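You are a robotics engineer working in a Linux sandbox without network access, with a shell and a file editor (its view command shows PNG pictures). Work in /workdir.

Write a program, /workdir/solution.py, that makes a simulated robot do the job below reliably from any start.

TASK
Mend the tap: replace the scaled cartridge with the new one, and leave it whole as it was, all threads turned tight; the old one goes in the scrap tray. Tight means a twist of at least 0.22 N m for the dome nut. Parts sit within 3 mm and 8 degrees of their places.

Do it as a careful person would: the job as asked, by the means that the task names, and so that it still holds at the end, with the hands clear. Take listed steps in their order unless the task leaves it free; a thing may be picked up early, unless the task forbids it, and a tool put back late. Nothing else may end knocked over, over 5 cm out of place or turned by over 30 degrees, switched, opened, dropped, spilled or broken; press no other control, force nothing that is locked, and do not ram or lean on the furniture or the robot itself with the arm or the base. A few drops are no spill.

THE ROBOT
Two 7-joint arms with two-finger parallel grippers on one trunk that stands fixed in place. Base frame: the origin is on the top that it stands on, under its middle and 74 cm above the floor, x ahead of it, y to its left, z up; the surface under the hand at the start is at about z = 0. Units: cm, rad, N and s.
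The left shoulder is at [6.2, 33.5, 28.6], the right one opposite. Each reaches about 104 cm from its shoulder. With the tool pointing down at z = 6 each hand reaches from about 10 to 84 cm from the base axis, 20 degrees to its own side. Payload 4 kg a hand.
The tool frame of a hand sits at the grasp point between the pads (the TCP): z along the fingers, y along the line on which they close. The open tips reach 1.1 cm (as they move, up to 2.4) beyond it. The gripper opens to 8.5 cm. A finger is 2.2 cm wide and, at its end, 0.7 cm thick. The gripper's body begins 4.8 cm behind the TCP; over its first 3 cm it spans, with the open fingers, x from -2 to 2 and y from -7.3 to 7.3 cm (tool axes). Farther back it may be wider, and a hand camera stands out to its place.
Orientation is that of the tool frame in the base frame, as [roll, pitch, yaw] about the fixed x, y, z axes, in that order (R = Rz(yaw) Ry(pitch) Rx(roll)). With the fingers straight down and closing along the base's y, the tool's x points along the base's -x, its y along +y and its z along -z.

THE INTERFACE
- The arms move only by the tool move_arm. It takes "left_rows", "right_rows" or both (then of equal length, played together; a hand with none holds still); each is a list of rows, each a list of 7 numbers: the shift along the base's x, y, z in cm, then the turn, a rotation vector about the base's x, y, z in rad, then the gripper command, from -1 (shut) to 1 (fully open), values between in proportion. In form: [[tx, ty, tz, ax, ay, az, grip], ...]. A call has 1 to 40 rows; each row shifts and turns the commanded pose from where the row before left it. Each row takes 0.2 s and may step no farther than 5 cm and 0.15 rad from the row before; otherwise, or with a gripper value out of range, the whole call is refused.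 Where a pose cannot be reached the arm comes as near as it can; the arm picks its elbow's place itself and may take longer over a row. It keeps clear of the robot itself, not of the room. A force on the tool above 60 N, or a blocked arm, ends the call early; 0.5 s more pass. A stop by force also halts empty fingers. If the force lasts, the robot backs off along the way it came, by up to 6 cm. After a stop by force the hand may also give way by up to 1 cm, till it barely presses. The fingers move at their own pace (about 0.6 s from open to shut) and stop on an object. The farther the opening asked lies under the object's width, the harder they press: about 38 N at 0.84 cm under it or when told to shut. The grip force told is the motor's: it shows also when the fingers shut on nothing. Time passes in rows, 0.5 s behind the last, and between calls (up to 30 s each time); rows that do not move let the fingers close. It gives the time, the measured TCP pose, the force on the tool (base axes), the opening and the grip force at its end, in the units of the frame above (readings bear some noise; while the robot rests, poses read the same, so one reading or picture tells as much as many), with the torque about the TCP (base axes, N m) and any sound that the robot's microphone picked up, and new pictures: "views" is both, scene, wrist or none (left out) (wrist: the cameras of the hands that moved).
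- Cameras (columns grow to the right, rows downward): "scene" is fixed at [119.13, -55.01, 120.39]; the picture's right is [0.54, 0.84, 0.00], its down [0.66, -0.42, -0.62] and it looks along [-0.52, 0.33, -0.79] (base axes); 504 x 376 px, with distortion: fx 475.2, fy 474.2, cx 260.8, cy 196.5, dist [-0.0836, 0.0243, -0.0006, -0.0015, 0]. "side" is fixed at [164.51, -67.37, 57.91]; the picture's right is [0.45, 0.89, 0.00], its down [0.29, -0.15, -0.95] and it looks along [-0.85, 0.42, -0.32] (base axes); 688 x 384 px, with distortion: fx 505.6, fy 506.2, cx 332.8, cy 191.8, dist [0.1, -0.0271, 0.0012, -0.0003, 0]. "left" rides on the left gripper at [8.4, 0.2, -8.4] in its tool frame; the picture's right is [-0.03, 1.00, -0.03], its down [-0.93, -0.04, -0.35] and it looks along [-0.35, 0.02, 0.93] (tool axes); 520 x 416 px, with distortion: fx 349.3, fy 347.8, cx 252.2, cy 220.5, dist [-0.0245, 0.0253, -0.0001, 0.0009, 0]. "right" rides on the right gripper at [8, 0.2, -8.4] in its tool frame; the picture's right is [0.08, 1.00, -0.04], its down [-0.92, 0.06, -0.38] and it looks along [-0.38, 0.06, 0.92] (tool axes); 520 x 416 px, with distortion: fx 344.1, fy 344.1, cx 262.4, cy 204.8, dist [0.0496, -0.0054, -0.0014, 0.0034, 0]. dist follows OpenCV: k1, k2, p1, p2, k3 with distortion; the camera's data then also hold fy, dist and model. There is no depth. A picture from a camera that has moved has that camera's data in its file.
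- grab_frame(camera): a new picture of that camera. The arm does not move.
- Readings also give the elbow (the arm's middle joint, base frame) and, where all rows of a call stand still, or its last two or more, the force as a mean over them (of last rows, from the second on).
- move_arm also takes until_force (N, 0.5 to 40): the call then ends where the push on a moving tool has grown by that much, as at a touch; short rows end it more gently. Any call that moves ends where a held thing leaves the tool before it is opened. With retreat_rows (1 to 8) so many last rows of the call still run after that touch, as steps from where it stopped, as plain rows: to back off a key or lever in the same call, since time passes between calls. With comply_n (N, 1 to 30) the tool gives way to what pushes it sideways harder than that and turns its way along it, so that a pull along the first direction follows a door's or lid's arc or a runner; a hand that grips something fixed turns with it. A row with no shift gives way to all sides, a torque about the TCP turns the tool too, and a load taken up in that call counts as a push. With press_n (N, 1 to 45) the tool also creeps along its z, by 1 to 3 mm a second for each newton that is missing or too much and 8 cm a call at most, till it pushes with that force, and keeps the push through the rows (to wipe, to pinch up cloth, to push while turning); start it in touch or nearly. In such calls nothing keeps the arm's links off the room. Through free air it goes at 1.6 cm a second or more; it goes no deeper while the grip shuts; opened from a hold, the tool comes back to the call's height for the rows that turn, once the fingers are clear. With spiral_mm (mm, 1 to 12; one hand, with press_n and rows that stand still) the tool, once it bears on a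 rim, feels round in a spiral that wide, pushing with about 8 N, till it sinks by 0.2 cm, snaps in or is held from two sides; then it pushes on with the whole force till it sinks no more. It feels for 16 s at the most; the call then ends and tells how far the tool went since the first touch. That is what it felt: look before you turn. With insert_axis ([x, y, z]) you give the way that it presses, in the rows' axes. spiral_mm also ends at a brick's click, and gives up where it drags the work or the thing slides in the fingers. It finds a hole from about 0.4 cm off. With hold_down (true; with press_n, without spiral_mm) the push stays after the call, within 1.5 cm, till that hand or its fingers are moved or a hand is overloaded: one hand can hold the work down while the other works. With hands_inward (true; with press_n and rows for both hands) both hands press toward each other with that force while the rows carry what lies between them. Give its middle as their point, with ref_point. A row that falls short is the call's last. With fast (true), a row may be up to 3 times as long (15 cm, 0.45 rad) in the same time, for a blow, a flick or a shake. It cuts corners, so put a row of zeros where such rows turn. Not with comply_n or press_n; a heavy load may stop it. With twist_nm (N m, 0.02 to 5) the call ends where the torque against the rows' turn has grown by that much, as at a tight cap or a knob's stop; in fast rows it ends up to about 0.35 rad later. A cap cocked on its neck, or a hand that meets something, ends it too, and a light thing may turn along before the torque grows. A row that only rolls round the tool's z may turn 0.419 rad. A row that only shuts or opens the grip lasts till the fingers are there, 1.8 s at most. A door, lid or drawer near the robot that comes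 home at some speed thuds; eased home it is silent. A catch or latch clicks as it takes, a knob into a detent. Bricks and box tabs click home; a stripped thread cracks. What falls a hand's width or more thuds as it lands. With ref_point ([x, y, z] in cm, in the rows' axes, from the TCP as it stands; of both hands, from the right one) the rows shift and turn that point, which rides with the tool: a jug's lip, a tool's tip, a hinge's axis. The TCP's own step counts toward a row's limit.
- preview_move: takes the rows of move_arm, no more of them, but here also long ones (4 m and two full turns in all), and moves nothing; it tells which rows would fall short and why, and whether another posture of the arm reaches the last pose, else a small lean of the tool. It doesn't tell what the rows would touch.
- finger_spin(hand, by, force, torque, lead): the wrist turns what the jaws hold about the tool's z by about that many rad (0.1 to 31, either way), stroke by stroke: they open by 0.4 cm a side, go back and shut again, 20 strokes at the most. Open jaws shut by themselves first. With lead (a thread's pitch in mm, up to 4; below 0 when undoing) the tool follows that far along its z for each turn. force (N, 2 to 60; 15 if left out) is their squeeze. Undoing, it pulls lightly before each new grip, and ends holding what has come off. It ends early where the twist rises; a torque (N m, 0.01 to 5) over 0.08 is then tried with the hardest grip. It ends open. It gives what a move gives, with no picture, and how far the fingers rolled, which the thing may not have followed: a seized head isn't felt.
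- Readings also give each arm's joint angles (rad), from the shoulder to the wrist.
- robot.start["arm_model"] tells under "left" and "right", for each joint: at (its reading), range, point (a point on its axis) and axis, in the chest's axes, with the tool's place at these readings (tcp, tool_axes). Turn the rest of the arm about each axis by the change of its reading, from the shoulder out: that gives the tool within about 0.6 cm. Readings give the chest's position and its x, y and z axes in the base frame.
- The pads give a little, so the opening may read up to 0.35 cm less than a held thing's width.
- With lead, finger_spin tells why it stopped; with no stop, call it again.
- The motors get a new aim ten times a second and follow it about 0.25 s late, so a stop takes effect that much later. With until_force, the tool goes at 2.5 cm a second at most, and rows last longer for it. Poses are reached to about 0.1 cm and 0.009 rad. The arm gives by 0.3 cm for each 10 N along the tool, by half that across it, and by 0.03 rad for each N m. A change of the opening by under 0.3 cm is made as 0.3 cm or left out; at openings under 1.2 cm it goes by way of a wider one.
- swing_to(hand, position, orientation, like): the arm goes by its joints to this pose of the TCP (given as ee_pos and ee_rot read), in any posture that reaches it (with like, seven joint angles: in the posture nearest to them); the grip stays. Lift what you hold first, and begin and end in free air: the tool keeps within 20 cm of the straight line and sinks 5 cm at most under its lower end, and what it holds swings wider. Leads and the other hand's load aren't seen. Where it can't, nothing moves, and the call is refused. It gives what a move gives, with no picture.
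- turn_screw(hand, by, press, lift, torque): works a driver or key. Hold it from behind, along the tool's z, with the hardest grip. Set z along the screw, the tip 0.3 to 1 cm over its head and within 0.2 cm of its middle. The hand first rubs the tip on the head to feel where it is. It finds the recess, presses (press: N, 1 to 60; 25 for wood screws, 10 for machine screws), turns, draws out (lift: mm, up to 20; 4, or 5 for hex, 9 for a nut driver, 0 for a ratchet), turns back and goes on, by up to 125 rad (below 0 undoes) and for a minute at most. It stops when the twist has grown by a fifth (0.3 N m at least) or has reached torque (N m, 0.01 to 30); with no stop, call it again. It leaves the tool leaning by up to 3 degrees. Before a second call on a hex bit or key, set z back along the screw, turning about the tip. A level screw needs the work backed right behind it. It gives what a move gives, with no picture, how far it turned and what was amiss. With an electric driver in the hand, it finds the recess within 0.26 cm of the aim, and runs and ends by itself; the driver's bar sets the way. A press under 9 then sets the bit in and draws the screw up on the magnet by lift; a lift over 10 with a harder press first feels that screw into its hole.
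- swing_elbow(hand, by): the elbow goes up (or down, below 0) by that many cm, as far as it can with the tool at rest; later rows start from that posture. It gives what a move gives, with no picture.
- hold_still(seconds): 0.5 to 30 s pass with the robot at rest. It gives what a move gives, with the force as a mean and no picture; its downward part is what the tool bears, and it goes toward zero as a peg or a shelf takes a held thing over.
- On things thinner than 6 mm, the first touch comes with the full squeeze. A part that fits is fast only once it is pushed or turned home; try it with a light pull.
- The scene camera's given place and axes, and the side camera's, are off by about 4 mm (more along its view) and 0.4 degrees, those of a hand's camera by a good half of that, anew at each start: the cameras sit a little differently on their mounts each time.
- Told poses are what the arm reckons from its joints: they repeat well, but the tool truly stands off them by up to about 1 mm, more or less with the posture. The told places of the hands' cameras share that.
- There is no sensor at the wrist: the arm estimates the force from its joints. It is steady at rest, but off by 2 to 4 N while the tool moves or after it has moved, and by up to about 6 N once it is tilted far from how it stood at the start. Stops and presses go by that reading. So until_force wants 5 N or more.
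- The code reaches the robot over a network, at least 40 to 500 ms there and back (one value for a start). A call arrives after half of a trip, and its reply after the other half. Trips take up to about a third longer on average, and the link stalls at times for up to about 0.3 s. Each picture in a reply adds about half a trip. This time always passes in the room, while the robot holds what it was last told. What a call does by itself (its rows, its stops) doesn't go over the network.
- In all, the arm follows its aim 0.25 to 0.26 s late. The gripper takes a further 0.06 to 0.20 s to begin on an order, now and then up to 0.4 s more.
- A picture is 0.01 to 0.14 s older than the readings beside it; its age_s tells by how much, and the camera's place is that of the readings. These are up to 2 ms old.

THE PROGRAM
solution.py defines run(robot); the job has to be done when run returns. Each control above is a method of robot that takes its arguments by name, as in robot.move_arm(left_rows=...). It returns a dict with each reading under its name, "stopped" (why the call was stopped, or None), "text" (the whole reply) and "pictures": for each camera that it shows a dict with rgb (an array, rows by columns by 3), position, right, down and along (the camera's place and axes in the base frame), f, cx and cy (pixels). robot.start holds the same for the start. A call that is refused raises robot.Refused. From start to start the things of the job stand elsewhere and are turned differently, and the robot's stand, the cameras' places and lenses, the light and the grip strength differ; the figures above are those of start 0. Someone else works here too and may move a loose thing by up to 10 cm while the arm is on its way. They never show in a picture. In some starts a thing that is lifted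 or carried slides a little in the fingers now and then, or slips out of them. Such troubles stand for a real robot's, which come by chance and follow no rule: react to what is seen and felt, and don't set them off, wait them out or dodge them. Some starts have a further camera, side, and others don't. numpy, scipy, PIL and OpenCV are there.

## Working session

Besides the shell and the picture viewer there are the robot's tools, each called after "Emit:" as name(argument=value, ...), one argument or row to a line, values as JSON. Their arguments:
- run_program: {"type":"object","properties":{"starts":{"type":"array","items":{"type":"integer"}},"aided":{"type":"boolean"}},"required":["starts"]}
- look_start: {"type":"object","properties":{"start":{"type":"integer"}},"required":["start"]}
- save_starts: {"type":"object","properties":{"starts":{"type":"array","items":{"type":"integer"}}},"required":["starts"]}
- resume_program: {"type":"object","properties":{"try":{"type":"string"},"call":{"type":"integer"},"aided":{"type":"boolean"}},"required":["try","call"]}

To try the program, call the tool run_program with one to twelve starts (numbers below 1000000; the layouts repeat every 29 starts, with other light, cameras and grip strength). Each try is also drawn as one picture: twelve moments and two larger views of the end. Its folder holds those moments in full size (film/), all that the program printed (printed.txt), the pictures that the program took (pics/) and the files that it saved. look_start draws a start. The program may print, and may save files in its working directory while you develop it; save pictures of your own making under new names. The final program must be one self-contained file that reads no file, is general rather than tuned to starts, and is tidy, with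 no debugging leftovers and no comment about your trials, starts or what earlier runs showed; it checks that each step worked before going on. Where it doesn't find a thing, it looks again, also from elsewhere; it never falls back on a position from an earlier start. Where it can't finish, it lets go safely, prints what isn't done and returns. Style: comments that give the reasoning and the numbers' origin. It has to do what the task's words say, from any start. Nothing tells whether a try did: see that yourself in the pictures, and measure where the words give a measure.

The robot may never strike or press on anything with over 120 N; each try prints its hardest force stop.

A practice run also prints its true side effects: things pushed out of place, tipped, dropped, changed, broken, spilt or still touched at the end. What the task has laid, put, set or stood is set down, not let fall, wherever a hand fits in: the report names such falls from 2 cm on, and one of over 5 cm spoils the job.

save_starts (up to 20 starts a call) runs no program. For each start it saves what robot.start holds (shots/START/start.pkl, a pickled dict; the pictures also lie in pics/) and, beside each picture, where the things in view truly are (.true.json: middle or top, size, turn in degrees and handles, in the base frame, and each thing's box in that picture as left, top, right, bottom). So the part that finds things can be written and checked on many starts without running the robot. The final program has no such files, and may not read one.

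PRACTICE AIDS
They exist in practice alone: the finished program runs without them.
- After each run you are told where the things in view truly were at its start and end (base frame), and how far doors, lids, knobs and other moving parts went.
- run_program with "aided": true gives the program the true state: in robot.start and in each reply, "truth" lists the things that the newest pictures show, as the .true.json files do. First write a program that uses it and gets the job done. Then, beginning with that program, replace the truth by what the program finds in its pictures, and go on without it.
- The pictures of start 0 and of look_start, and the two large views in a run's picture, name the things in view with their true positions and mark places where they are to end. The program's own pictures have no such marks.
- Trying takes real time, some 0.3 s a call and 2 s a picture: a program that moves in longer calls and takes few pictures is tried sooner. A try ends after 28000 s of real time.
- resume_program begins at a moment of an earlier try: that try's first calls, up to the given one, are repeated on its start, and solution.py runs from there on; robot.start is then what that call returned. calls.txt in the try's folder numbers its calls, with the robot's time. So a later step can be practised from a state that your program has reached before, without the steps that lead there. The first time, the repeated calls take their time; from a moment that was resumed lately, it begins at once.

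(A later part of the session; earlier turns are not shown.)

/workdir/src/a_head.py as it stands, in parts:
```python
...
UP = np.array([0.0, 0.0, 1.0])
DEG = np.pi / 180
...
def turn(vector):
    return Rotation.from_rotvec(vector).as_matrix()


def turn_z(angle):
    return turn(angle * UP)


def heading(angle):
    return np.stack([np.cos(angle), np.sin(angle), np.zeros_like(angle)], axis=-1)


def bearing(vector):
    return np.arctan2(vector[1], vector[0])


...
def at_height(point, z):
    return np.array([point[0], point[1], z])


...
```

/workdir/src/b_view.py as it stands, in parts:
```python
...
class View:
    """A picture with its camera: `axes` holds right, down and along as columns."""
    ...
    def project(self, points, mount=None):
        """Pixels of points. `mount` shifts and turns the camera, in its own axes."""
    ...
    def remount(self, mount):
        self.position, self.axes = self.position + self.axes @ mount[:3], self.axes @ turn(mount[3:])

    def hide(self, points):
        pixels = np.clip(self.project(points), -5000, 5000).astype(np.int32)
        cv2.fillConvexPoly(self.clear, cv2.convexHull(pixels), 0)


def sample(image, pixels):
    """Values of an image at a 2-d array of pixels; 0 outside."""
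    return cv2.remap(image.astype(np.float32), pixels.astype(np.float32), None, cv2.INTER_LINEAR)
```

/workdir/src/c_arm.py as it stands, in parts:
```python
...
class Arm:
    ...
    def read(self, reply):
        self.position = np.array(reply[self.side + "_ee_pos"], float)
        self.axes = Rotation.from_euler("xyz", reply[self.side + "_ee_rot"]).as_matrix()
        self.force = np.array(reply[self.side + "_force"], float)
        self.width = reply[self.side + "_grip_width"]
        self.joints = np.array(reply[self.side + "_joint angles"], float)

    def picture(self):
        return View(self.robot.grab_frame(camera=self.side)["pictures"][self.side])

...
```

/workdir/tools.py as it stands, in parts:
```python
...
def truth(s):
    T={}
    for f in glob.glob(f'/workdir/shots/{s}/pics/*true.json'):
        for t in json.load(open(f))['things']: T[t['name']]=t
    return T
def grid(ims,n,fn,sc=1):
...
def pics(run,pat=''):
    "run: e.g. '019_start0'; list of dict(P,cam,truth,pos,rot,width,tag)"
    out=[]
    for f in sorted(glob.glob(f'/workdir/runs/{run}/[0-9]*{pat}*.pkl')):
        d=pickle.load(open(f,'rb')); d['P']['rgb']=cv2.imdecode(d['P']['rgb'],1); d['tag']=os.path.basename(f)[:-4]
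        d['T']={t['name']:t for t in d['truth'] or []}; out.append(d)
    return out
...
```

View /workdir/v/r2.png

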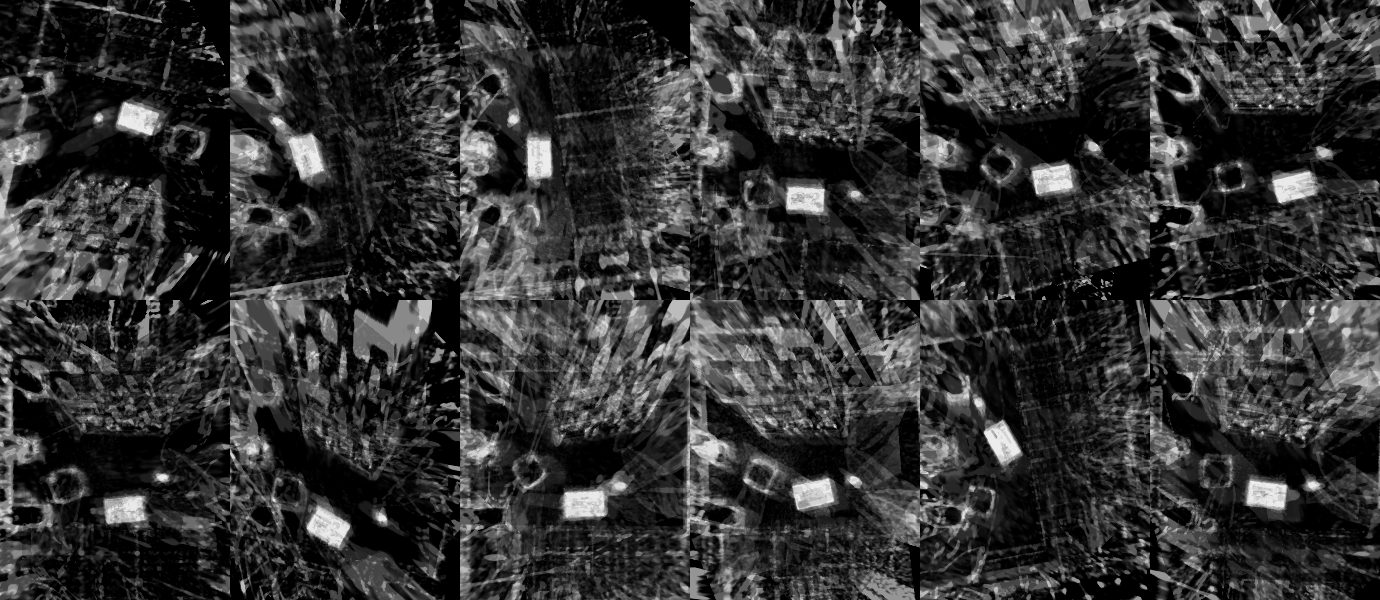

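```bash
cd /workdir && cat > src/e_fit.py <<'EOF'

# ---------------------------------------------------------------- fitting outlines

class Pose:
    """Where a part is: the middle of its foot, and its axes (x to the spout or key, z up)."""

    def __init__(self, origin, axes):
        self.origin, self.axes = np.array(origin, float), axes

    def __call__(self, points):
        return self.origin + np.asarray(points) @ self.axes.T

    def __mul__(self, other):
        return Pose(self(other.origin), self.axes @ other.axes)

    def inverse(self):
        return Pose(-self.origin @ self.axes, self.axes.T)

    def moved(self, shift, spin):
        return Pose(self.origin + shift, turn(spin) @ self.axes)

    @property
    def yaw(self):
        return bearing(self.axes[:, 0])

    @property
    def tilt(self):
        return np.arccos(np.clip(self.axes[2, 2], -1, 1))


def outline(view, shape, pose, scale):
    """Points on the visible edges of a shape, 2 px apart, with their normals in the picture."""
    points, normals = [], []
    clear = cv2.erode(view.clear, np.ones((7, 7)), borderValue=0)
    for piece, crisp in reversed(shape):
        pixels = view.project(pose(piece * scale))
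        ring = cv2.convexHull(pixels.astype(np.float32), returnPoints=False).ravel()
        ring = np.r_[ring, ring[0]]
        sides = np.diff(pixels[ring], axis=0)
        lengths = np.linalg.norm(sides, axis=1) + 1e-9
        run = np.r_[0, np.cumsum(lengths)]
        marks = np.arange(1, min(run[-1], 4000), 2)
        if crisp and len(marks):
            side = np.searchsorted(run, marks) - 1
            edge = np.stack([np.interp(marks, run, column) for column in piece[ring].T], axis=1)
            seen = sample(clear, view.project(pose(edge * scale))[None])[0] > 0.99
            points.append(edge[seen])
            normals.append((sides / lengths[:, None])[side[seen], ::-1] * [1, -1])
        cv2.fillConvexPoly(clear, np.clip(pixels[ring], -5000, 5000).round().astype(np.int32), 0)
    return np.vstack(points), np.vstack(normals)


def edges_across(view, pixels, normals, span):
    """Offsets (px) and strengths (0 to 1) of the edges that lie along each normal."""
    steps = np.arange(-span - 2, span + 3)
    colours = sample(view.rgb, pixels[:, None] + steps[:, None] * normals[:, None])
    # Averaging along the outline keeps a true edge and evens out the granite's grain.
    colours = cv2.blur(colours, (1, 7))
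    slope = np.linalg.norm(colours[:, 2:] - colours[:, :-2], axis=2)
    before, here, after = slope[:, :-2], slope[:, 1:-1], slope[:, 2:]
    peak = (here > before) & (here >= after)
    offsets = steps[2:-2] + peak * (after - before) / np.maximum(4 * here - 2 * (before + after), 1e-6)
    return offsets, peak * here ** 2 / (here ** 2 + 30.0 ** 2)


class Fit:
    """Lays a shape's outline on the edges in some views.

    `slack` tells how far each unknown may be off: shift (3, cm), turn (3, rad), scale, and the
    camera's shift and turn on its bracket (6). `search` is how far off (cm) an edge may lie.
    The score is the share of the outline that found an edge.
    """

    def __init__(self, views, shape, pose, scale, slack, search):
        self.views, self.shape, self.first, self.first_scale = views, shape, pose, scale
        self.slack = np.r_[slack, np.zeros(13 - len(slack))]
        self.unknowns, self.score = np.zeros(13), 0.0
        for distance in (search, search / 2, 0.1):
            self.refine(distance)
        self.pose, self.scale, self.mount = self.state(self.unknowns)

    def state(self, unknowns):
        change = unknowns * self.slack
        return self.first.moved(change[:3], change[3:6]), self.first_scale + change[6], change[7:]

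    def pixels(self, view, points, unknowns):
        pose, scale, mount = self.state(unknowns)
        return view.project(pose(points * scale), mount)

    def refine(self, distance):
        pose, scale, _ = self.state(self.unknowns)
        per_cm = np.mean([view.focal[0] / np.linalg.norm(pose.origin - view.position)
                          for view in self.views])
        span, rows = int(distance * per_cm) + 3, []
        for view in self.views:
            points, normals = outline(view, self.shape, pose, scale)
            if len(points) < 20:
                continue
            pixels = self.pixels(view, points, self.unknowns)
            slopes = [((self.pixels(view, points, self.unknowns + nudge) - pixels) * normals).sum(1) / 1e-3
                      for nudge in 1e-3 * np.eye(13)]
            rows.append((np.transpose(slopes), *edges_across(view, pixels, normals, span)))
        if not rows:
            self.score = 0.0
            return
        slopes, offsets, strengths = (np.vstack(part) for part in zip(*rows))
        step = np.zeros(13)
        # Each point is drawn to the edges near it; the nearness shrinks till the true one is left.
        for blur in np.geomspace(span / 2, 0.7, 20):
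            pulls = strengths * np.exp(-0.5 * ((offsets - (slopes @ step)[:, None]) / blur) ** 2)
            pull = pulls.sum(axis=1) + 1e-9
            # Neighbouring points share their errors, hence the small weight against the slack.
            weighted = slopes.T * (0.1 * pull / (pull + 0.3) / blur ** 2)
            step = np.linalg.solve(weighted @ slopes + np.eye(13),
                                   weighted @ ((pulls * offsets).sum(axis=1) / pull) - self.unknowns)
        self.unknowns, self.score = self.unknowns + step, pull.mean()

EOF
cat > src/s_shape.py <<'EOF'

# ---------------------------------------------------------------- the parts

def box(x0, x1, half_width, z0, z1):
    return np.array(list(itertools.product((x0, x1), (-half_width, half_width), (z0, z1))), float)


def lathe(*rings):
    """A round solid from its (radius, height) pairs."""
    return np.vstack([radius * heading(np.arange(0, 360, 9) * DEG) + z * UP for radius, z in rings])


def raised(shape, z):
    return [(piece + z * UP, crisp) for piece, crisp in shape]


LEVER_FOOT, NUT_FOOT, CARTRIDGE_FOOT = 12.8, 9.45, 7.87
SLAB = [(box(-7.0, 10.7, 5.6, 3, 3), True), (lathe((3.1, 3), (3.1, 3.5)), False),
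        (box(0, 10.7, 1.3, 5, 8.5), False), (lathe((2.6, 3), (2.6, 11)), False)]
LEVER = [(box(0, 7.5, 0.75, 2.3, 2.3), True), (lathe((1.82, 2.3)), True)]
WHOLE_TAP = SLAB + [(lathe((2.6, 11), (1.8, 15)), False)] + raised(LEVER, LEVER_FOOT)

EOF
cat > off.py <<'EOF'
import sys,time,os
for f in 'a_head b_view s_shape c_arm d_find e_fit'.split(): exec(compile(open(f'/workdir/src/{f}.py').read(),f,'exec'))
from tools import *
def draw(v,shape,pose,k,half,z=0,out=400,mount=None,pts=True):
    X=pose([0,0,z]); u=v.project(X); h=half*v.focal[0]/((X-v.position)@v.axes[:,2]); s=out/(2*h)
    M=np.array([[s,0,out/2-s*u[0]],[0,s,out/2-s*u[1]]]); im=cv2.warpAffine((v.rgb*(.6+.4*v.clear[...,None])).clip(0,255).astype(np.uint8),M,(out,out),flags=cv2.INTER_CUBIC)
    if pts:
        p,n=outline(v,shape,pose,k)
        for q in v.project(pose(p*k),mount)*s+M[:,2]: cv2.circle(im,(int(q[0]*16),int(q[1]*16)),12,(0,255,0),-1,cv2.LINE_AA,4)
    return im
def tap_truth(T):
    b=T['mixer tap body']; k=b['size'][0]/17.7; R=turn_z(b['yaw']*DEG)
    return Pose(at_height(b['centre'],b['foot_top_z'][0])-1.85*k*R[:,0],R),k
EOF
cat > t3.py <<'EOF'
from off import *
ims=[]
for s in (0,1,2,10):
    D=pics('019_start%d'%s); T={}
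    for d in D: T.update(d['T'])
    V=[View(d['P']) for d in D[8:16]]; P,k=tap_truth(T)
    for tr in range(3):
        rng=np.random.default_rng(tr); P0=P.moved(rng.uniform(-.7,.7,3),[0,0,rng.uniform(-.06,.06)])
        t=time.time()
        F=Fit(V,SLAB,P0,1.04,[1,1,1,0,0,.1,.05],1.5)
        G=Fit(V,WHOLE_TAP,F.pose,F.scale,[1,1,1,0,0,.1,.05,.2,.2,.25,.004,.004,.004],.6)
        print(s,(F.pose.origin-P.origin).round(2),round(F.scale-k,3),round(F.score,2),'|',(G.pose.origin-P.origin).round(2),round((G.pose.yaw-P.yaw)/DEG,1),round(G.scale-k,3),round(G.score,2),G.mount[:3].round(2),(G.mount[3:]/DEG).round(2),round(time.time()-t,1))
    if s<2: ims+=[draw(v,WHOLE_TAP,G.pose,G.scale,10,8,480,G.mount) for v in V[::2]]
grid(ims,4,'v/r2.png')
for s in range(0,29,3):
    T=truth(s); k=T['mixer tap body']['size'][0]/17.7; z0=T['mixer tap body']['foot_top_z'][0]
    print([(np.array(T[n]['size'])/k).round(2).tolist() for n in('mixer tap body','tap lever','dome nut','new cartridge')],((np.array(T['tap lever']['foot_top_z'])-z0)/k).round(2),((np.array(T['dome nut']['foot_top_z'])-z0)/k).round(2),round(k,3))
EOF
python t3.py
```

```text
0 [ 0.04  0.07 -0.46] 0.007 0.28 | [-0.01  0.06 -0.05] 0.2 -0.011 0.37 [0.04 0.05 0.2 ] [-0.21 -0.06 -0.24] 0.2
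0 [ 0.04  0.07 -0.46] 0.007 0.28 | [-0.01  0.06 -0.05] 0.2 -0.011 0.37 [0.04 0.05 0.2 ] [-0.21 -0.05 -0.24] 0.2
0 [ 0.04  0.07 -0.46] 0.007 0.28 | [-0.01  0.06 -0.05] 0.2 -0.011 0.37 [0.04 0.05 0.2 ] [-0.2  -0.06 -0.24] 0.2
1 [ 0.03  0.12 -0.21] -0.009 0.45 | [-0.02  0.06 -0.01] 0.6 -0.015 0.44 [0.03 0.01 0.17] [ 0.   -0.11 -0.12] 0.2
1 [ 0.03  0.12 -0.21] -0.009 0.45 | [-0.02  0.06 -0.01] 0.6 -0.015 0.44 [0.03 0.01 0.17] [-0.   -0.1  -0.13] 0.2
1 [ 0.03  0.12 -0.21] -0.01 0.45 | [-0.02  0.06 -0.01] 0.6 -0.015 0.44 [0.03 0.01 0.17] [ 0.   -0.1  -0.12] 0.2
2 [ 0.06 -0.07  0.17] -0.027 0.32 | [ 0.04 -0.01 -0.1 ] -0.0 -0.011 0.44 [-0.06 -0.09 -0.24] [-0.07 -0.22  0.21] 0.2
2 [ 0.06 -0.06  0.17] -0.027 0.32 | [ 0.04 -0.01 -0.1 ] -0.0 -0.011 0.44 [-0.06 -0.09 -0.25] [-0.07 -0.22  0.21] 0.2
2 [ 0.06 -0.06  0.17] -0.028 0.32 | [ 0.04 -0.01 -0.09] -0.0 -0.011 0.44 [-0.06 -0.09 -0.25] [-0.07 -0.22  0.21] 0.2
10 [-0.09  0.13 -0.14] -0.019 0.28 | [-0.01 -0.02  0.  ] -0.5 -0.01 0.39 [-0.21  0.07 -0.04] [ 0.17 -0.11  0.12] 0.2
10 [ 0.02 -0.13  0.22] -0.046 0.27 | [-0.01 -0.02  0.01] -0.6 -0.011 0.4 [-0.22  0.07 -0.03] [ 0.16 -0.1   0.13] 0.2
10 [-0.09  0.13 -0.13] -0.019 0.28 | [-0.01 -0.02  0.01] -0.5 -0.01 0.39 [-0.21  0.07 -0.04] [ 0.17 -0.11  0.12] 0.2
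[[17.7, 11.2, 10.7], [9.3, 3.6, 2.3], [4.8, 4.8, 2.8], [3.6, 3.3, 6.3]] [12.8 15.1] [ 9.6 12.4] 1.0
[[17.7, 11.18, 10.7], [9.24, 3.6, 2.33], [4.86, 4.86, 2.82], [3.5, 3.31, 6.32]] [12.74 15.07] [ 9.43 12.25] 1.028
[[17.7, 11.17, 10.68], [9.2, 3.66, 2.27], [4.85, 4.85, 2.77], [3.56, 3.26, 6.33]] [12.76 15.03] [ 9.49 12.26] 1.011
[[17.7, 11.12, 10.74], [9.29, 3.68, 2.32], [4.84, 4.84, 2.8], [3.58, 3.29, 6.29]] [12.77 15.09] [ 9.38 12.19] 1.034
[[17.7, 11.2, 10.7], [9.3, 3.6, 2.3], [4.8, 4.8, 2.8], [3.5, 3.3, 6.3]] [12.8 15.1] [ 9.5 12.3] 1.0
[[17.7, 11.23, 10.75], [9.33, 3.62, 2.38], [4.85, 4.85, 2.76], [3.52, 3.24, 6.38]] [12.85 15.13] [ 9.52 12.28] 1.051
[[17.7, 11.25, 10.79], [9.31, 3.69, 2.3], [4.89, 4.89, 2.77], [3.6, 3.23, 6.36]] [12.81 15.21] [ 9.5  12.26] 1.085
[[17.7, 11.18, 10.71], [9.32, 3.63, 2.33], [4.84, 4.84, 2.79], [3.54, 3.26, 6.33]] [12.76 15.09] [ 9.41 12.2 ] 1.073
[[17.7, 11.2, 10.73], [9.32, 3.67, 2.35], [4.9, 4.9, 2.82], [3.58, 3.3, 6.31]] [12.8  15.16] [ 9.41 12.24] 1.062
[[17.7, 11.2, 10.73], [9.23, 3.67, 2.35], [4.8, 4.8, 2.82], [3.58, 3.3, 6.31]] [12.8  15.16] [ 9.6  12.43] 1.062
```

View /workdir/v/r2.png

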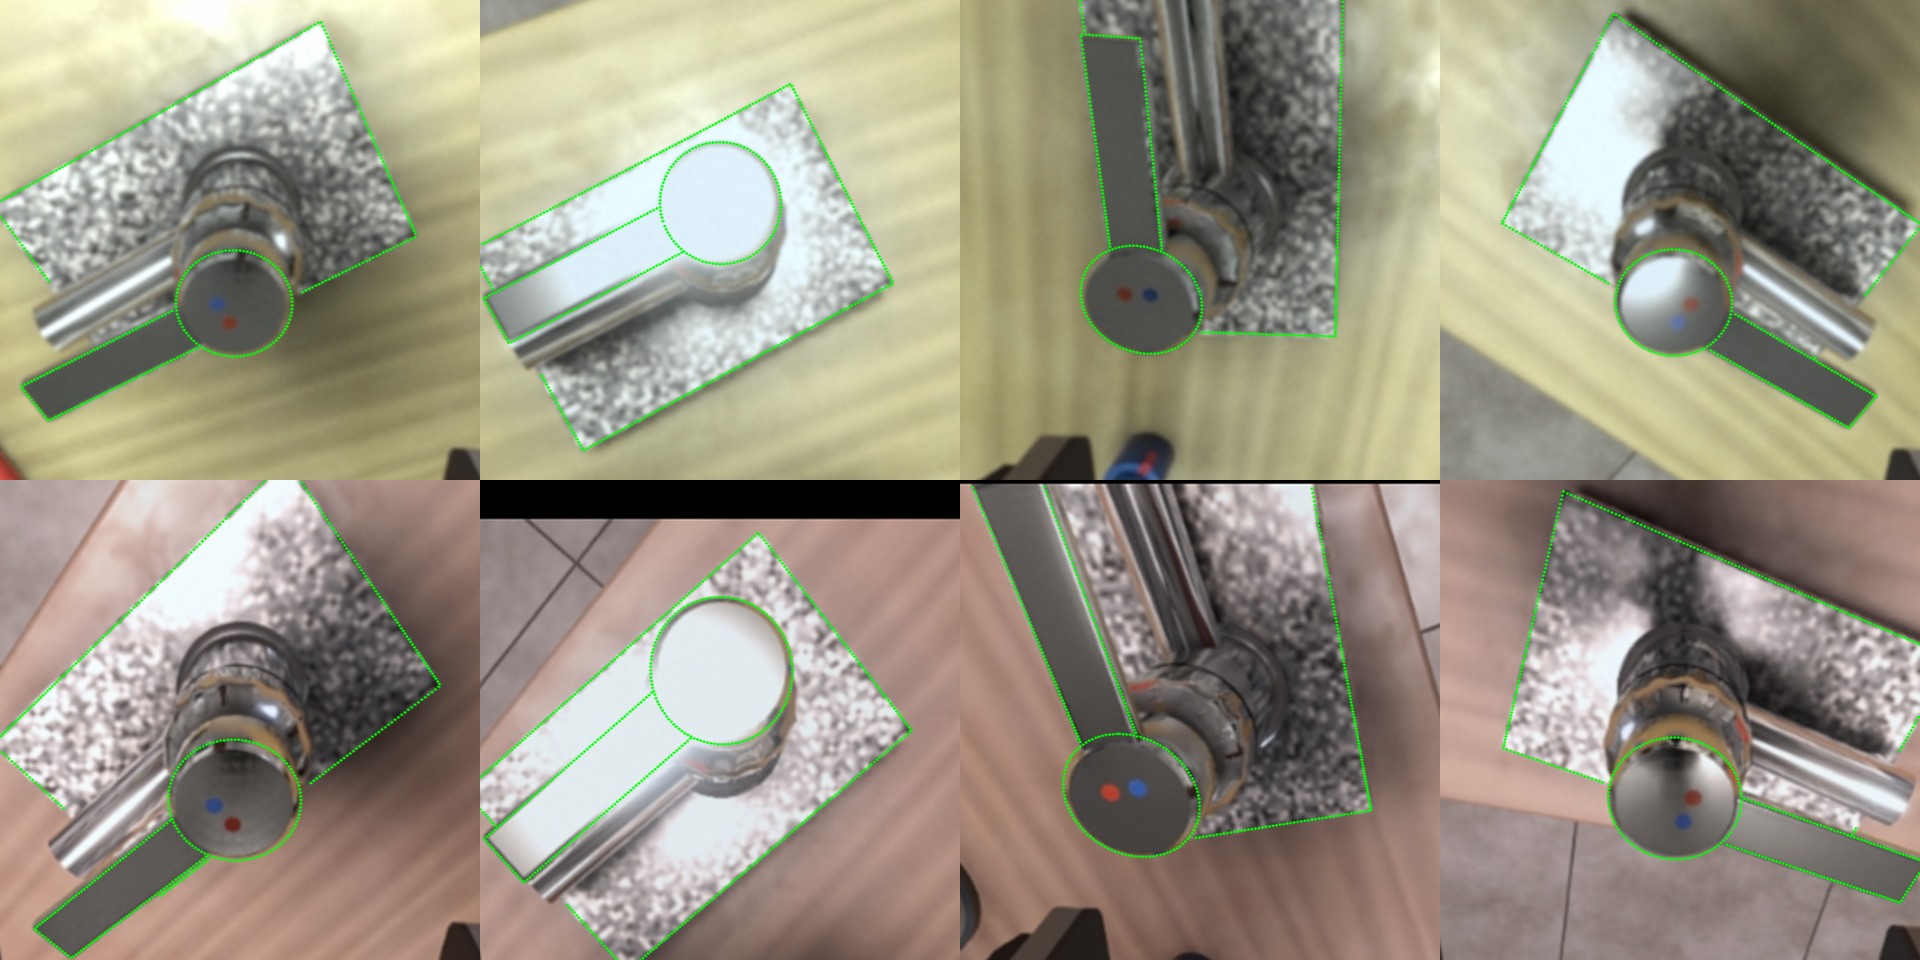

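```bash
cd /workdir && cat > calib.py <<'EOF'
from off import *
def descend(f,p,steps=(.1,.05,.025)):
    p=dict(p); best=f(p)
    for st in steps:
        for rep in range(2):
            for n in p:
                for sg in(1,-1):
                    moved=False
                    while True:
                        q=dict(p); q[n]=round(p[n]+sg*st,3); v=f(q)
                        if v>best+1e-4: best,p,moved=v,q,True
                        else: break
                    if moved: break
        print(round(best,3),p,flush=True)
    return p
class Quick(Fit):
    def __init__(self, views, shape, pose, scale, slack, search):
        self.views, self.shape, self.first, self.first_scale = views, shape, pose, scale
        self.slack = np.r_[slack, np.zeros(13 - len(slack))]; self.unknowns=np.zeros(13); self.refine(search); self.pose, self.scale, self.mount = self.state(self.unknowns)
def true_k(T):
    ref={'mixer tap body':[17.7,11.2,10.72],'tap lever':[9.28,3.64,2.33],'new cartridge':[3.55,3.28,6.32],'dome nut':[4.84,4.84,2.8]}
    a=np.concatenate([T[n]['size'] for n in ref if n in T]); b=np.concatenate([ref[n] for n in ref if n in T]); return a@b/(b@b)
EOF
cat > t4.py <<'EOF'
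from calib import *
S=[]
for s in (0,1,2,10):
    D=pics('019_start%d'%s); T={}
    for d in D: T.update(d['T'])
    V=[View(d['P']) for d in D[8:16]]; V=[V[i] for i in(0,1,3,4,6,7)]; P,k=tap_truth(T); S.append((V,P,true_k(T)))
def shape(p):
    slab=[(box(-p['back'],p['front'],p['hw'],p['top'],p['top']),True)]+SLAB[1:]+[(lathe((2.6, 11), (1.8, 15)), False)]
    return slab+[(box(0,p['L'],p['w'],p['az'],p['az']),True),(lathe((p['r'],p['hz'])),True)]
def f(p,show=False):
    t=0
    for V,P,k in S:
        G=Quick(V,shape(p),P,k,[1,1,1,0,0,.1,.002,.2,.2,.25,.004,.004,.004],.4); t+=G.score
        if show: print((G.pose.origin-P.origin).round(2),round(G.scale-k,3),G.mount.round(3))
    return t/len(S)
p=descend(f,dict(L=7.45,w=.75,az=14.9,r=1.78,hz=14.95,back=7.,front=10.7,hw=5.6,top=3.)); f(p,1)
EOF
time python t4.py
cat > t5.py <<'EOF'
from calib import *
ims=[]
for n in ['car1','car2','car3','car4']:
    P,T,_,_=rp('003',n); t=[x for x in T if x['name']=='new cartridge'][0]
    ims.append(draw(View(P),None,Pose(at_height(t['centre'],0),turn_z(t['yaw']*DEG)),1,3.8,3.2,380,pts=False))
for s in (0,1,2,10):
    d=pics('019_start%d'%s)[-1]; t=d['T']['new cartridge']
    ims.append(draw(View(d['P']),None,Pose(at_height(t['centre'],t['foot_top_z'][0]),turn_z(t['yaw']*DEG)),1,3.8,3.2,380,pts=False))
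grid(ims,4,'v/r2.png')
EOF
python t5.py
```

```text
0.437 {'L': 7.45, 'w': 0.85, 'az': 15.0, 'r': 1.78, 'hz': 15.05, 'back': 7.0, 'front': 10.7, 'hw': 5.6, 'top': 2.8}
0.449 {'L': 7.55, 'w': 0.8, 'az': 15.05, 'r': 1.73, 'hz': 15.1, 'back': 7.0, 'front': 10.8, 'hw': 5.6, 'top': 2.8}
0.453 {'L': 7.5, 'w': 0.775, 'az': 15.075, 'r': 1.73, 'hz': 15.1, 'back': 7.0, 'front': 10.725, 'hw': 5.6, 'top': 2.8}
[-0.02  0.06 -0.03] -0.001 [ 0.224  0.222 -0.028  0.002 -0.008  0.001]
[-0.01  0.03  0.  ] -0.001 [ 0.13   0.143 -0.048  0.004 -0.006 -0.001]
[ 0.04 -0.03 -0.08] -0.003 [-0.042 -0.022 -0.397  0.002 -0.005  0.001]
[-0.02 -0.04  0.13] -0.001 [-0.115  0.136 -0.316  0.002 -0.005 -0.001]
real	0m12.307s
user	0m12.146s
sys	0m0.092s
```

View /workdir/v/r2.png

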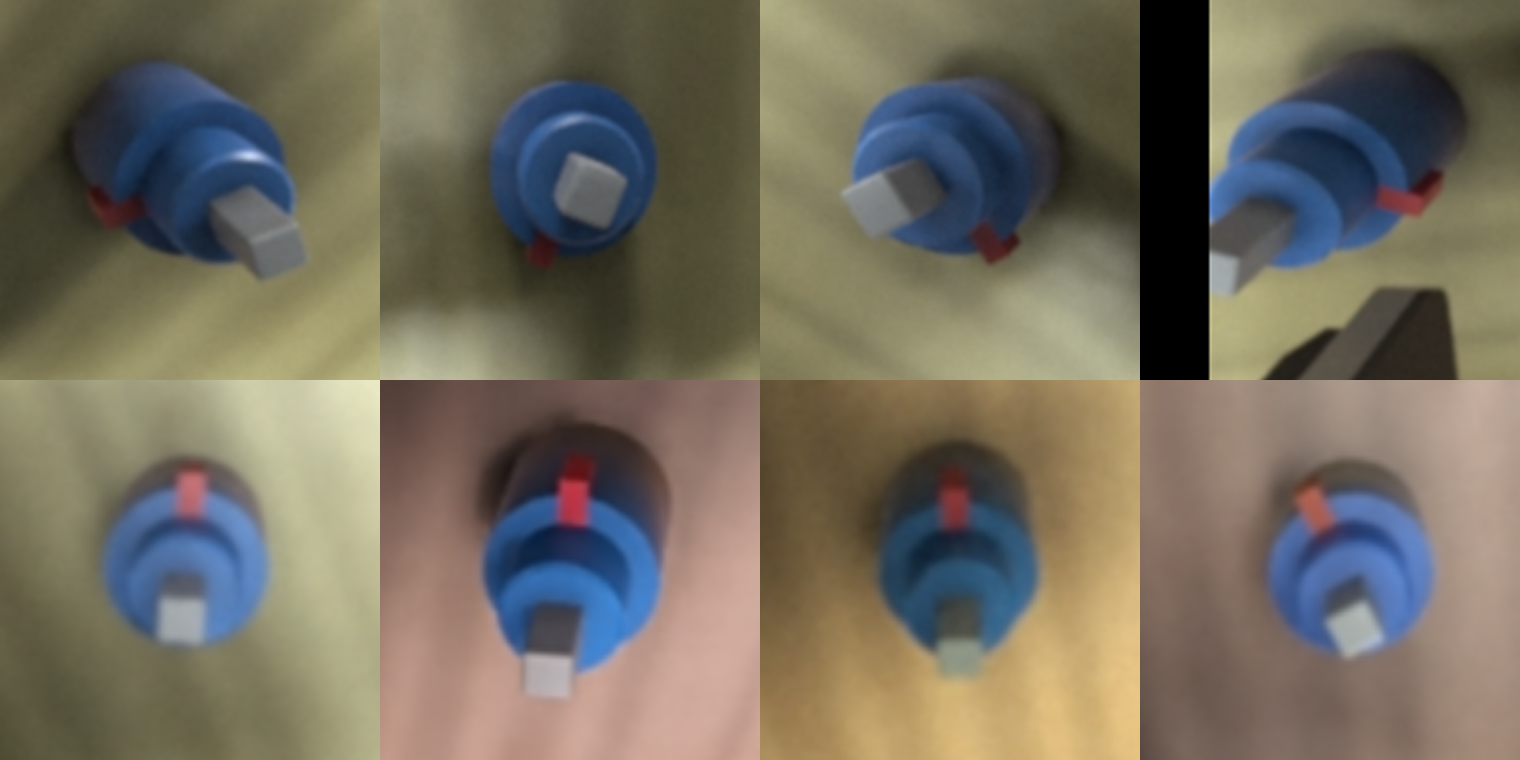

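```bash
cd /workdir && python - <<'EOF'
s=open('src/s_shape.py').read()
s=s.replace("5.6, 3, 3)","5.6, 2.8, 2.8)").replace("box(0, 7.5, 0.75, 2.3, 2.3)","box(0, 7.5, 0.78, 2.28, 2.28)").replace("(1.82, 2.3)","(1.74, 2.3)")
open('src/s_shape.py','w').write(s)
EOF
cat > t5.py <<'EOF'
from calib import *
MS=[1,1,1,0,0,.1,.05,.2,.2,.25,.004,.004,.004]
mounts={};S=[]
for s in (0,1,2,10):
    D=pics('019_start%d'%s); T={}
    for d in D: T.update(d['T'])
    V=[View(d['P']) for d in D[8:16]]; P,k=tap_truth(T); G=Fit(V,WHOLE_TAP,P,k,MS,.6); mounts[s]=G.mount; print(s,G.mount.round(3),(G.pose.origin-P.origin).round(2),round(G.scale-true_k(T),3))
    if s==0: TAP=G.pose
    t=T['new cartridge']; V=[View(d['P']) for d in D[-2:]]
    if s==0: V+=[View(rp('003',n)[0]) for n in ['car1','car2','car3','car4']]
    for v in V: v.remount(G.mount)
    R=turn_z(t['yaw']*DEG)
    if s==0:
        S.append((V[:2],Pose(at_height(t['centre'],t['foot_top_z'][0])-.14*R[:,0],R),true_k(T))); V=V[2:]
        t=[x for x in rp('003','car2')[1] if x['name']=='new cartridge'][0]; R=turn_z(t['yaw']*DEG)
    S.append((V,Pose(at_height(t['centre'],t['foot_top_z'][0])-.14*R[:,0],R),true_k(T)))
def shape(p):
    return [(lathe((p['r'],p['f']),(p['r'],p['h'])),True),(lathe((p['r'],p['h'])),True),(box(1.64,p['k1'],p['kw'],p['kz'],p['kh']),True),(box(p['k0'],p['k1'],p['kw'],p['kh'],p['kh']),True),
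     (lathe((p['c'],p['h']),(p['c'],p['ch'])),True),(box(-p['s'],p['s'],p['s'],p['ch'],p['sh']),True),(box(-p['s'],p['s'],p['s'],p['sh'],p['sh']),True)]
def f(p,show=False):
    t=0; ims=[]
    for V,P,k in S:
        G=Quick(V,shape(p),P,k,[.3,.3,.02,0,0,.02],.25); t+=G.score*len(V)
        if show: print((G.pose.origin-P.origin).round(2),round((G.pose.yaw-P.yaw)/DEG,1)); ims+=[draw(v,shape(p),G.pose,k,3.8,3.2,380) for v in V]
    if show: grid(ims[1:9],4,'v/r2.png')
    return t/12
if __name__=='__main__':
    p=descend(f,dict(r=1.64,f=.0,h=3.4,k0=1.15,k1=1.9,kw=.27,kz=1.9,kh=3.4,c=1.1,ch=4.7,s=.42,sh=6.3)); f(p,1)
EOF
python - <<'EOF'
s=open('/workdir/src/e_fit.py').read()
s=s.replace('''        cv2.fillConvexPoly(clear, np.clip(pixels[ring], -5000, 5000).round().astype(np.int32), 0)
''','''        # A piece hides those before it in the list, but not an edge that it shares with them.
        cover = np.zeros_like(clear)
        cv2.fillConvexPoly(cover, np.clip(pixels[ring], -5000, 5000).round().astype(np.int32), 1)
        clear *= 1 - cv2.erode(cover, np.ones((3, 3)))
''')
open('/workdir/src/e_fit.py','w').write(s)
EOF
time python t5.py
```

```text
0 [-0.052  0.239  0.186  0.002  0.001 -0.003] [0.   0.06 0.05] -0.009
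1 [-0.082  0.127  0.154  0.004  0.002 -0.001] [0.01 0.03 0.08] -0.011
2 [-0.007 -0.039 -0.408  0.001 -0.006  0.003] [ 0.04 -0.02 -0.03] -0.006
10 [-0.122  0.124 -0.164  0.004 -0.005  0.001] [-0.02 -0.03  0.15] -0.008
0.429 {'r': 1.64, 'f': 0.2, 'h': 3.2, 'k0': 1.15, 'k1': 1.9, 'kw': 0.27, 'kz': 2.4, 'kh': 3.2, 'c': 1.1, 'ch': 4.7, 's': 0.42, 'sh': 6.4}
0.43 {'r': 1.64, 'f': 0.2, 'h': 3.2, 'k0': 1.1, 'k1': 1.9, 'kw': 0.27, 'kz': 2.45, 'kh': 3.2, 'c': 1.1, 'ch': 4.7, 's': 0.42, 'sh': 6.4}
0.436 {'r': 1.64, 'f': 0.225, 'h': 3.2, 'k0': 1.1, 'k1': 1.9, 'kw': 0.27, 'kz': 2.45, 'kh': 3.2, 'c': 1.1, 'ch': 4.675, 's': 0.395, 'sh': 6.35}
[-0.04  0.09 -0.  ] -0.2
[ 0.06 -0.03  0.02] 0.3
[ 0.01  0.07 -0.  ] 0.1
[ 0.04  0.11 -0.  ] -0.3
[ 0.09 -0.02  0.  ] 0.1
real	0m12.220s
user	0m11.970s
sys	0m0.151s
```

View /workdir/v/r2.png

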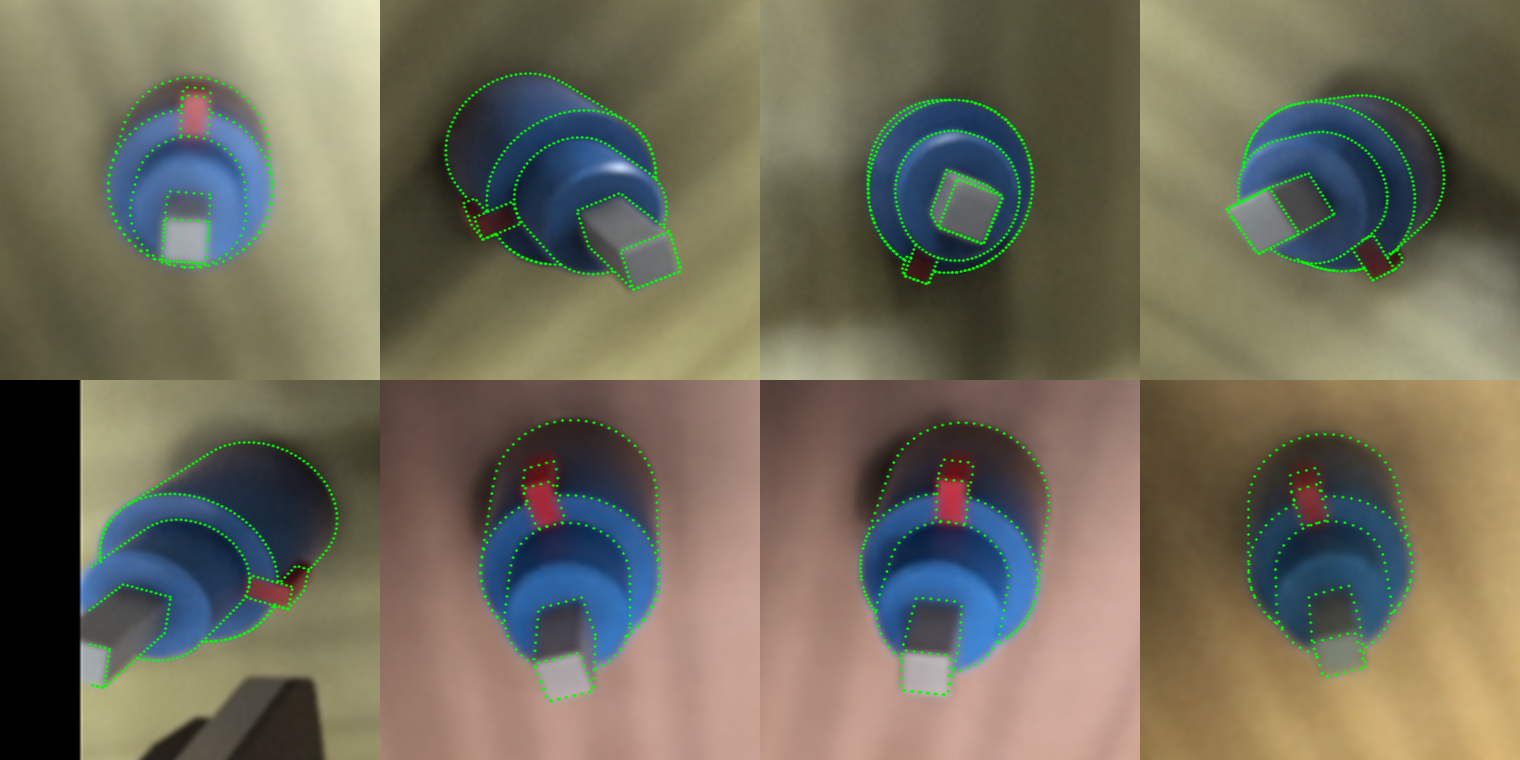

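```bash
cd /workdir && cat > src/s_shape.py <<'EOF'

# ---------------------------------------------------------------- the parts

def box(x0, x1, half_width, z0, z1):
    return np.array(list(itertools.product((x0, x1), (-half_width, half_width), (z0, z1))), float)


def lathe(*rings):
    """A round solid from its (radius, height) pairs."""
    return np.vstack([radius * heading(np.arange(0, 360, 9) * DEG) + z * UP for radius, z in rings])


def raised(shape, z):
    return [(piece + z * UP, crisp) for piece, crisp in shape]


LEVER_FOOT, NUT_FOOT, CARTRIDGE_FOOT = 12.8, 9.45, 7.87
SLAB = [(box(-7.0, 10.7, 5.6, 2.8, 2.8), True), (lathe((3.1, 3), (3.1, 3.5)), False),
        (box(0, 10.7, 1.3, 5, 8.5), False), (lathe((2.6, 3), (2.6, 11)), False)]
NECK = [(lathe((2.0, 10.7)), True), (lathe((1.7, 10.7)), True)]
LEVER = [(box(0, 7.5, 0.78, 2.28, 2.28), True), (lathe((1.82, 0), (1.82, 2.2)), True),
         (lathe((1.74, 2.3)), True)]
NUT = [(lathe((2.42, 0), (2.42, 1.4), (2.3, 1.9), (2.0, 2.4), (1.5, 2.8)), True),
       (lathe((1.2, 2.8)), True)]
CARTRIDGE = [(lathe((1.64, 0.1), (1.64, 3.2)), True), (lathe((1.64, 3.2)), True),
             (box(1.64, 1.9, 0.27, 2.4, 3.2), True), (box(1.1, 1.9, 0.27, 3.2, 3.2), True),
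             (lathe((1.1, 3.2), (1.1, 4.68)), True), (lathe((1.07, 4.7)), True),
             (box(-0.41, 0.41, 0.41, 4.7, 6.32), True), (box(-0.4, 0.4, 0.4, 6.32, 6.32), True)]
WHOLE_TAP = SLAB + [(lathe((2.6, 11), (1.8, 15)), False)] + raised(LEVER, LEVER_FOOT)


def finger_tips(width):
    """How far the tips stand beyond the TCP; they swing back as the jaws open."""
    return np.interp(width, [0, 4.9, 7, 8.5], [2.4, 2.2, 1.75, 1.1])


def fingers(width):
    """The two fingers with their links, in the tool's frame."""
    tips = finger_tips(width)
    return [piece + [0, side * (width / 2 + piece[:, 1].max()), tips] for side in (-1, 1)
            for piece in (box(-1.15, 1.15, 0.45, -3.9, 0), box(-1.5, 1.5, 2.2, -6, -2.8))]

EOF
cat >> off.py <<'EOF'
def masked(P,p,R,w,mount=None):
    v=View(P)
    if mount is not None: v.remount(mount)
    if np.ndim(R)==1: R=Rotation.from_euler('xyz',R).as_matrix()
    v.tool=Pose(p,R)
    for f in fingers(w): v.hide(v.tool(f))
    return v
EOF
cat > t6.py <<'EOF'
from calib import *
mount=np.array([0.04,0.15,0.186,0.0,-0.002,-0.003])
W=dict(b0=4.85,b1=6.5,b2=8.5,b3=8.5,b4=3.8,b5=2.2,b6=2.2,b7=6,b8=8.5,b9=8.5,b10=8.5,b11=8.5)
def get(n,name):
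    P,T,p,R=rp('008',n); T={t['name']:t for t in T}; v=masked(P,p,R,W[n],mount)
    if name=='tap': return v,tap_truth(T)[0]
    t=T[name]; return v,Pose(at_height(t['centre'],t['foot_top_z'][0]),turn_z(t['yaw']*DEG))
S=[get(n,'dome nut') for n in('b0','b1','b2')]
ims=[]
shape=lambda p:[(lathe((p['r0'],0),(2.42,.3),(2.42,p['h']),(p['r1'],1.9),(p['r2'],2.4),(p['r3'],2.8)),True),(lathe((p['hole'],p['hz'])),True)]
def f(p,show=False):
    t=0
    for v,P in S:
        G=Quick([v],shape(p),P,1,SL,.25); t+=G.score
        if show: print((G.pose.origin-P.origin).round(2),round((G.pose.yaw-P.yaw)/DEG,1),G.score); ims.append(draw(v,shape(p),G.pose,1,4.8,Z,380))
    return t/len(S)
SL=[.3,.3,.02];Z=1.4
p=descend(f,dict(r0=2.42,h=1.4,r1=2.3,r2=2.,r3=1.5,hole=1.2,hz=2.8)); f(p,1)
S=[get(n,'tap') for n in('b9','b10','b11')];Z=10.7;SL=[.3,.3,.02,0,0,.03]
shape=lambda p:SLAB+[(lathe((p['r'],p['z0']),(p['r'],p['z'])),True),(lathe((p['ri'],p['z'])),True)]
p=descend(f,dict(r=2.,ri=1.7,z=10.7,z0=9.4)); f(p,1)
S=[get(n,'tap') for n in('b3','b5')]; s0=shape; shape=lambda p:s0(p)+raised(CARTRIDGE[1:],CARTRIDGE_FOOT); Z=12; f(p,1)
ims+=[cv2.resize((v.rgb*v.clear[...,None]+(1-v.clear[...,None])*(v.rgb*.7+[70,0,0])).astype(np.uint8),(380,304)) for v,_ in S]
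grid(ims,5,'v/r2.png')
EOF
python t6.py
```

```text
0.504 {'r0': 2.42, 'h': 1.5, 'r1': 2.3, 'r2': 2.0, 'r3': 1.5, 'hole': 1.2, 'hz': 2.8}
0.547 {'r0': 2.42, 'h': 1.45, 'r1': 2.35, 'r2': 1.95, 'r3': 1.55, 'hole': 1.2, 'hz': 2.8}
0.551 {'r0': 2.42, 'h': 1.475, 'r1': 2.375, 'r2': 1.95, 'r3': 1.525, 'hole': 1.2, 'hz': 2.8}
[ 0.02  0.02 -0.  ] 0.0 0.6520634968665409
[ 0.03 -0.   -0.  ] 0.0 0.4760999232266589
[ 0.04  0.02 -0.  ] 0.0 0.524430153374035
0.335 {'r': 2.0, 'ri': 1.8, 'z': 10.7, 'z0': 9.4}
0.336 {'r': 2.0, 'ri': 1.8, 'z': 10.65, 'z0': 9.3}
0.337 {'r': 2.0, 'ri': 1.8, 'z': 10.675, 'z0': 9.325}
[-0.21 -0.09 -0.  ] 0.7 0.3178416642282843
[-0.01  0.01  0.02] 0.9 0.3433577747198307
[-0.05  0.14 -0.  ] 0.5 0.3511899898068258
[-0.04  0.07 -0.01] 1.2 0.2510661368341315
[-0.09  0.05 -0.01] 1.1 0.22615788803679288
```

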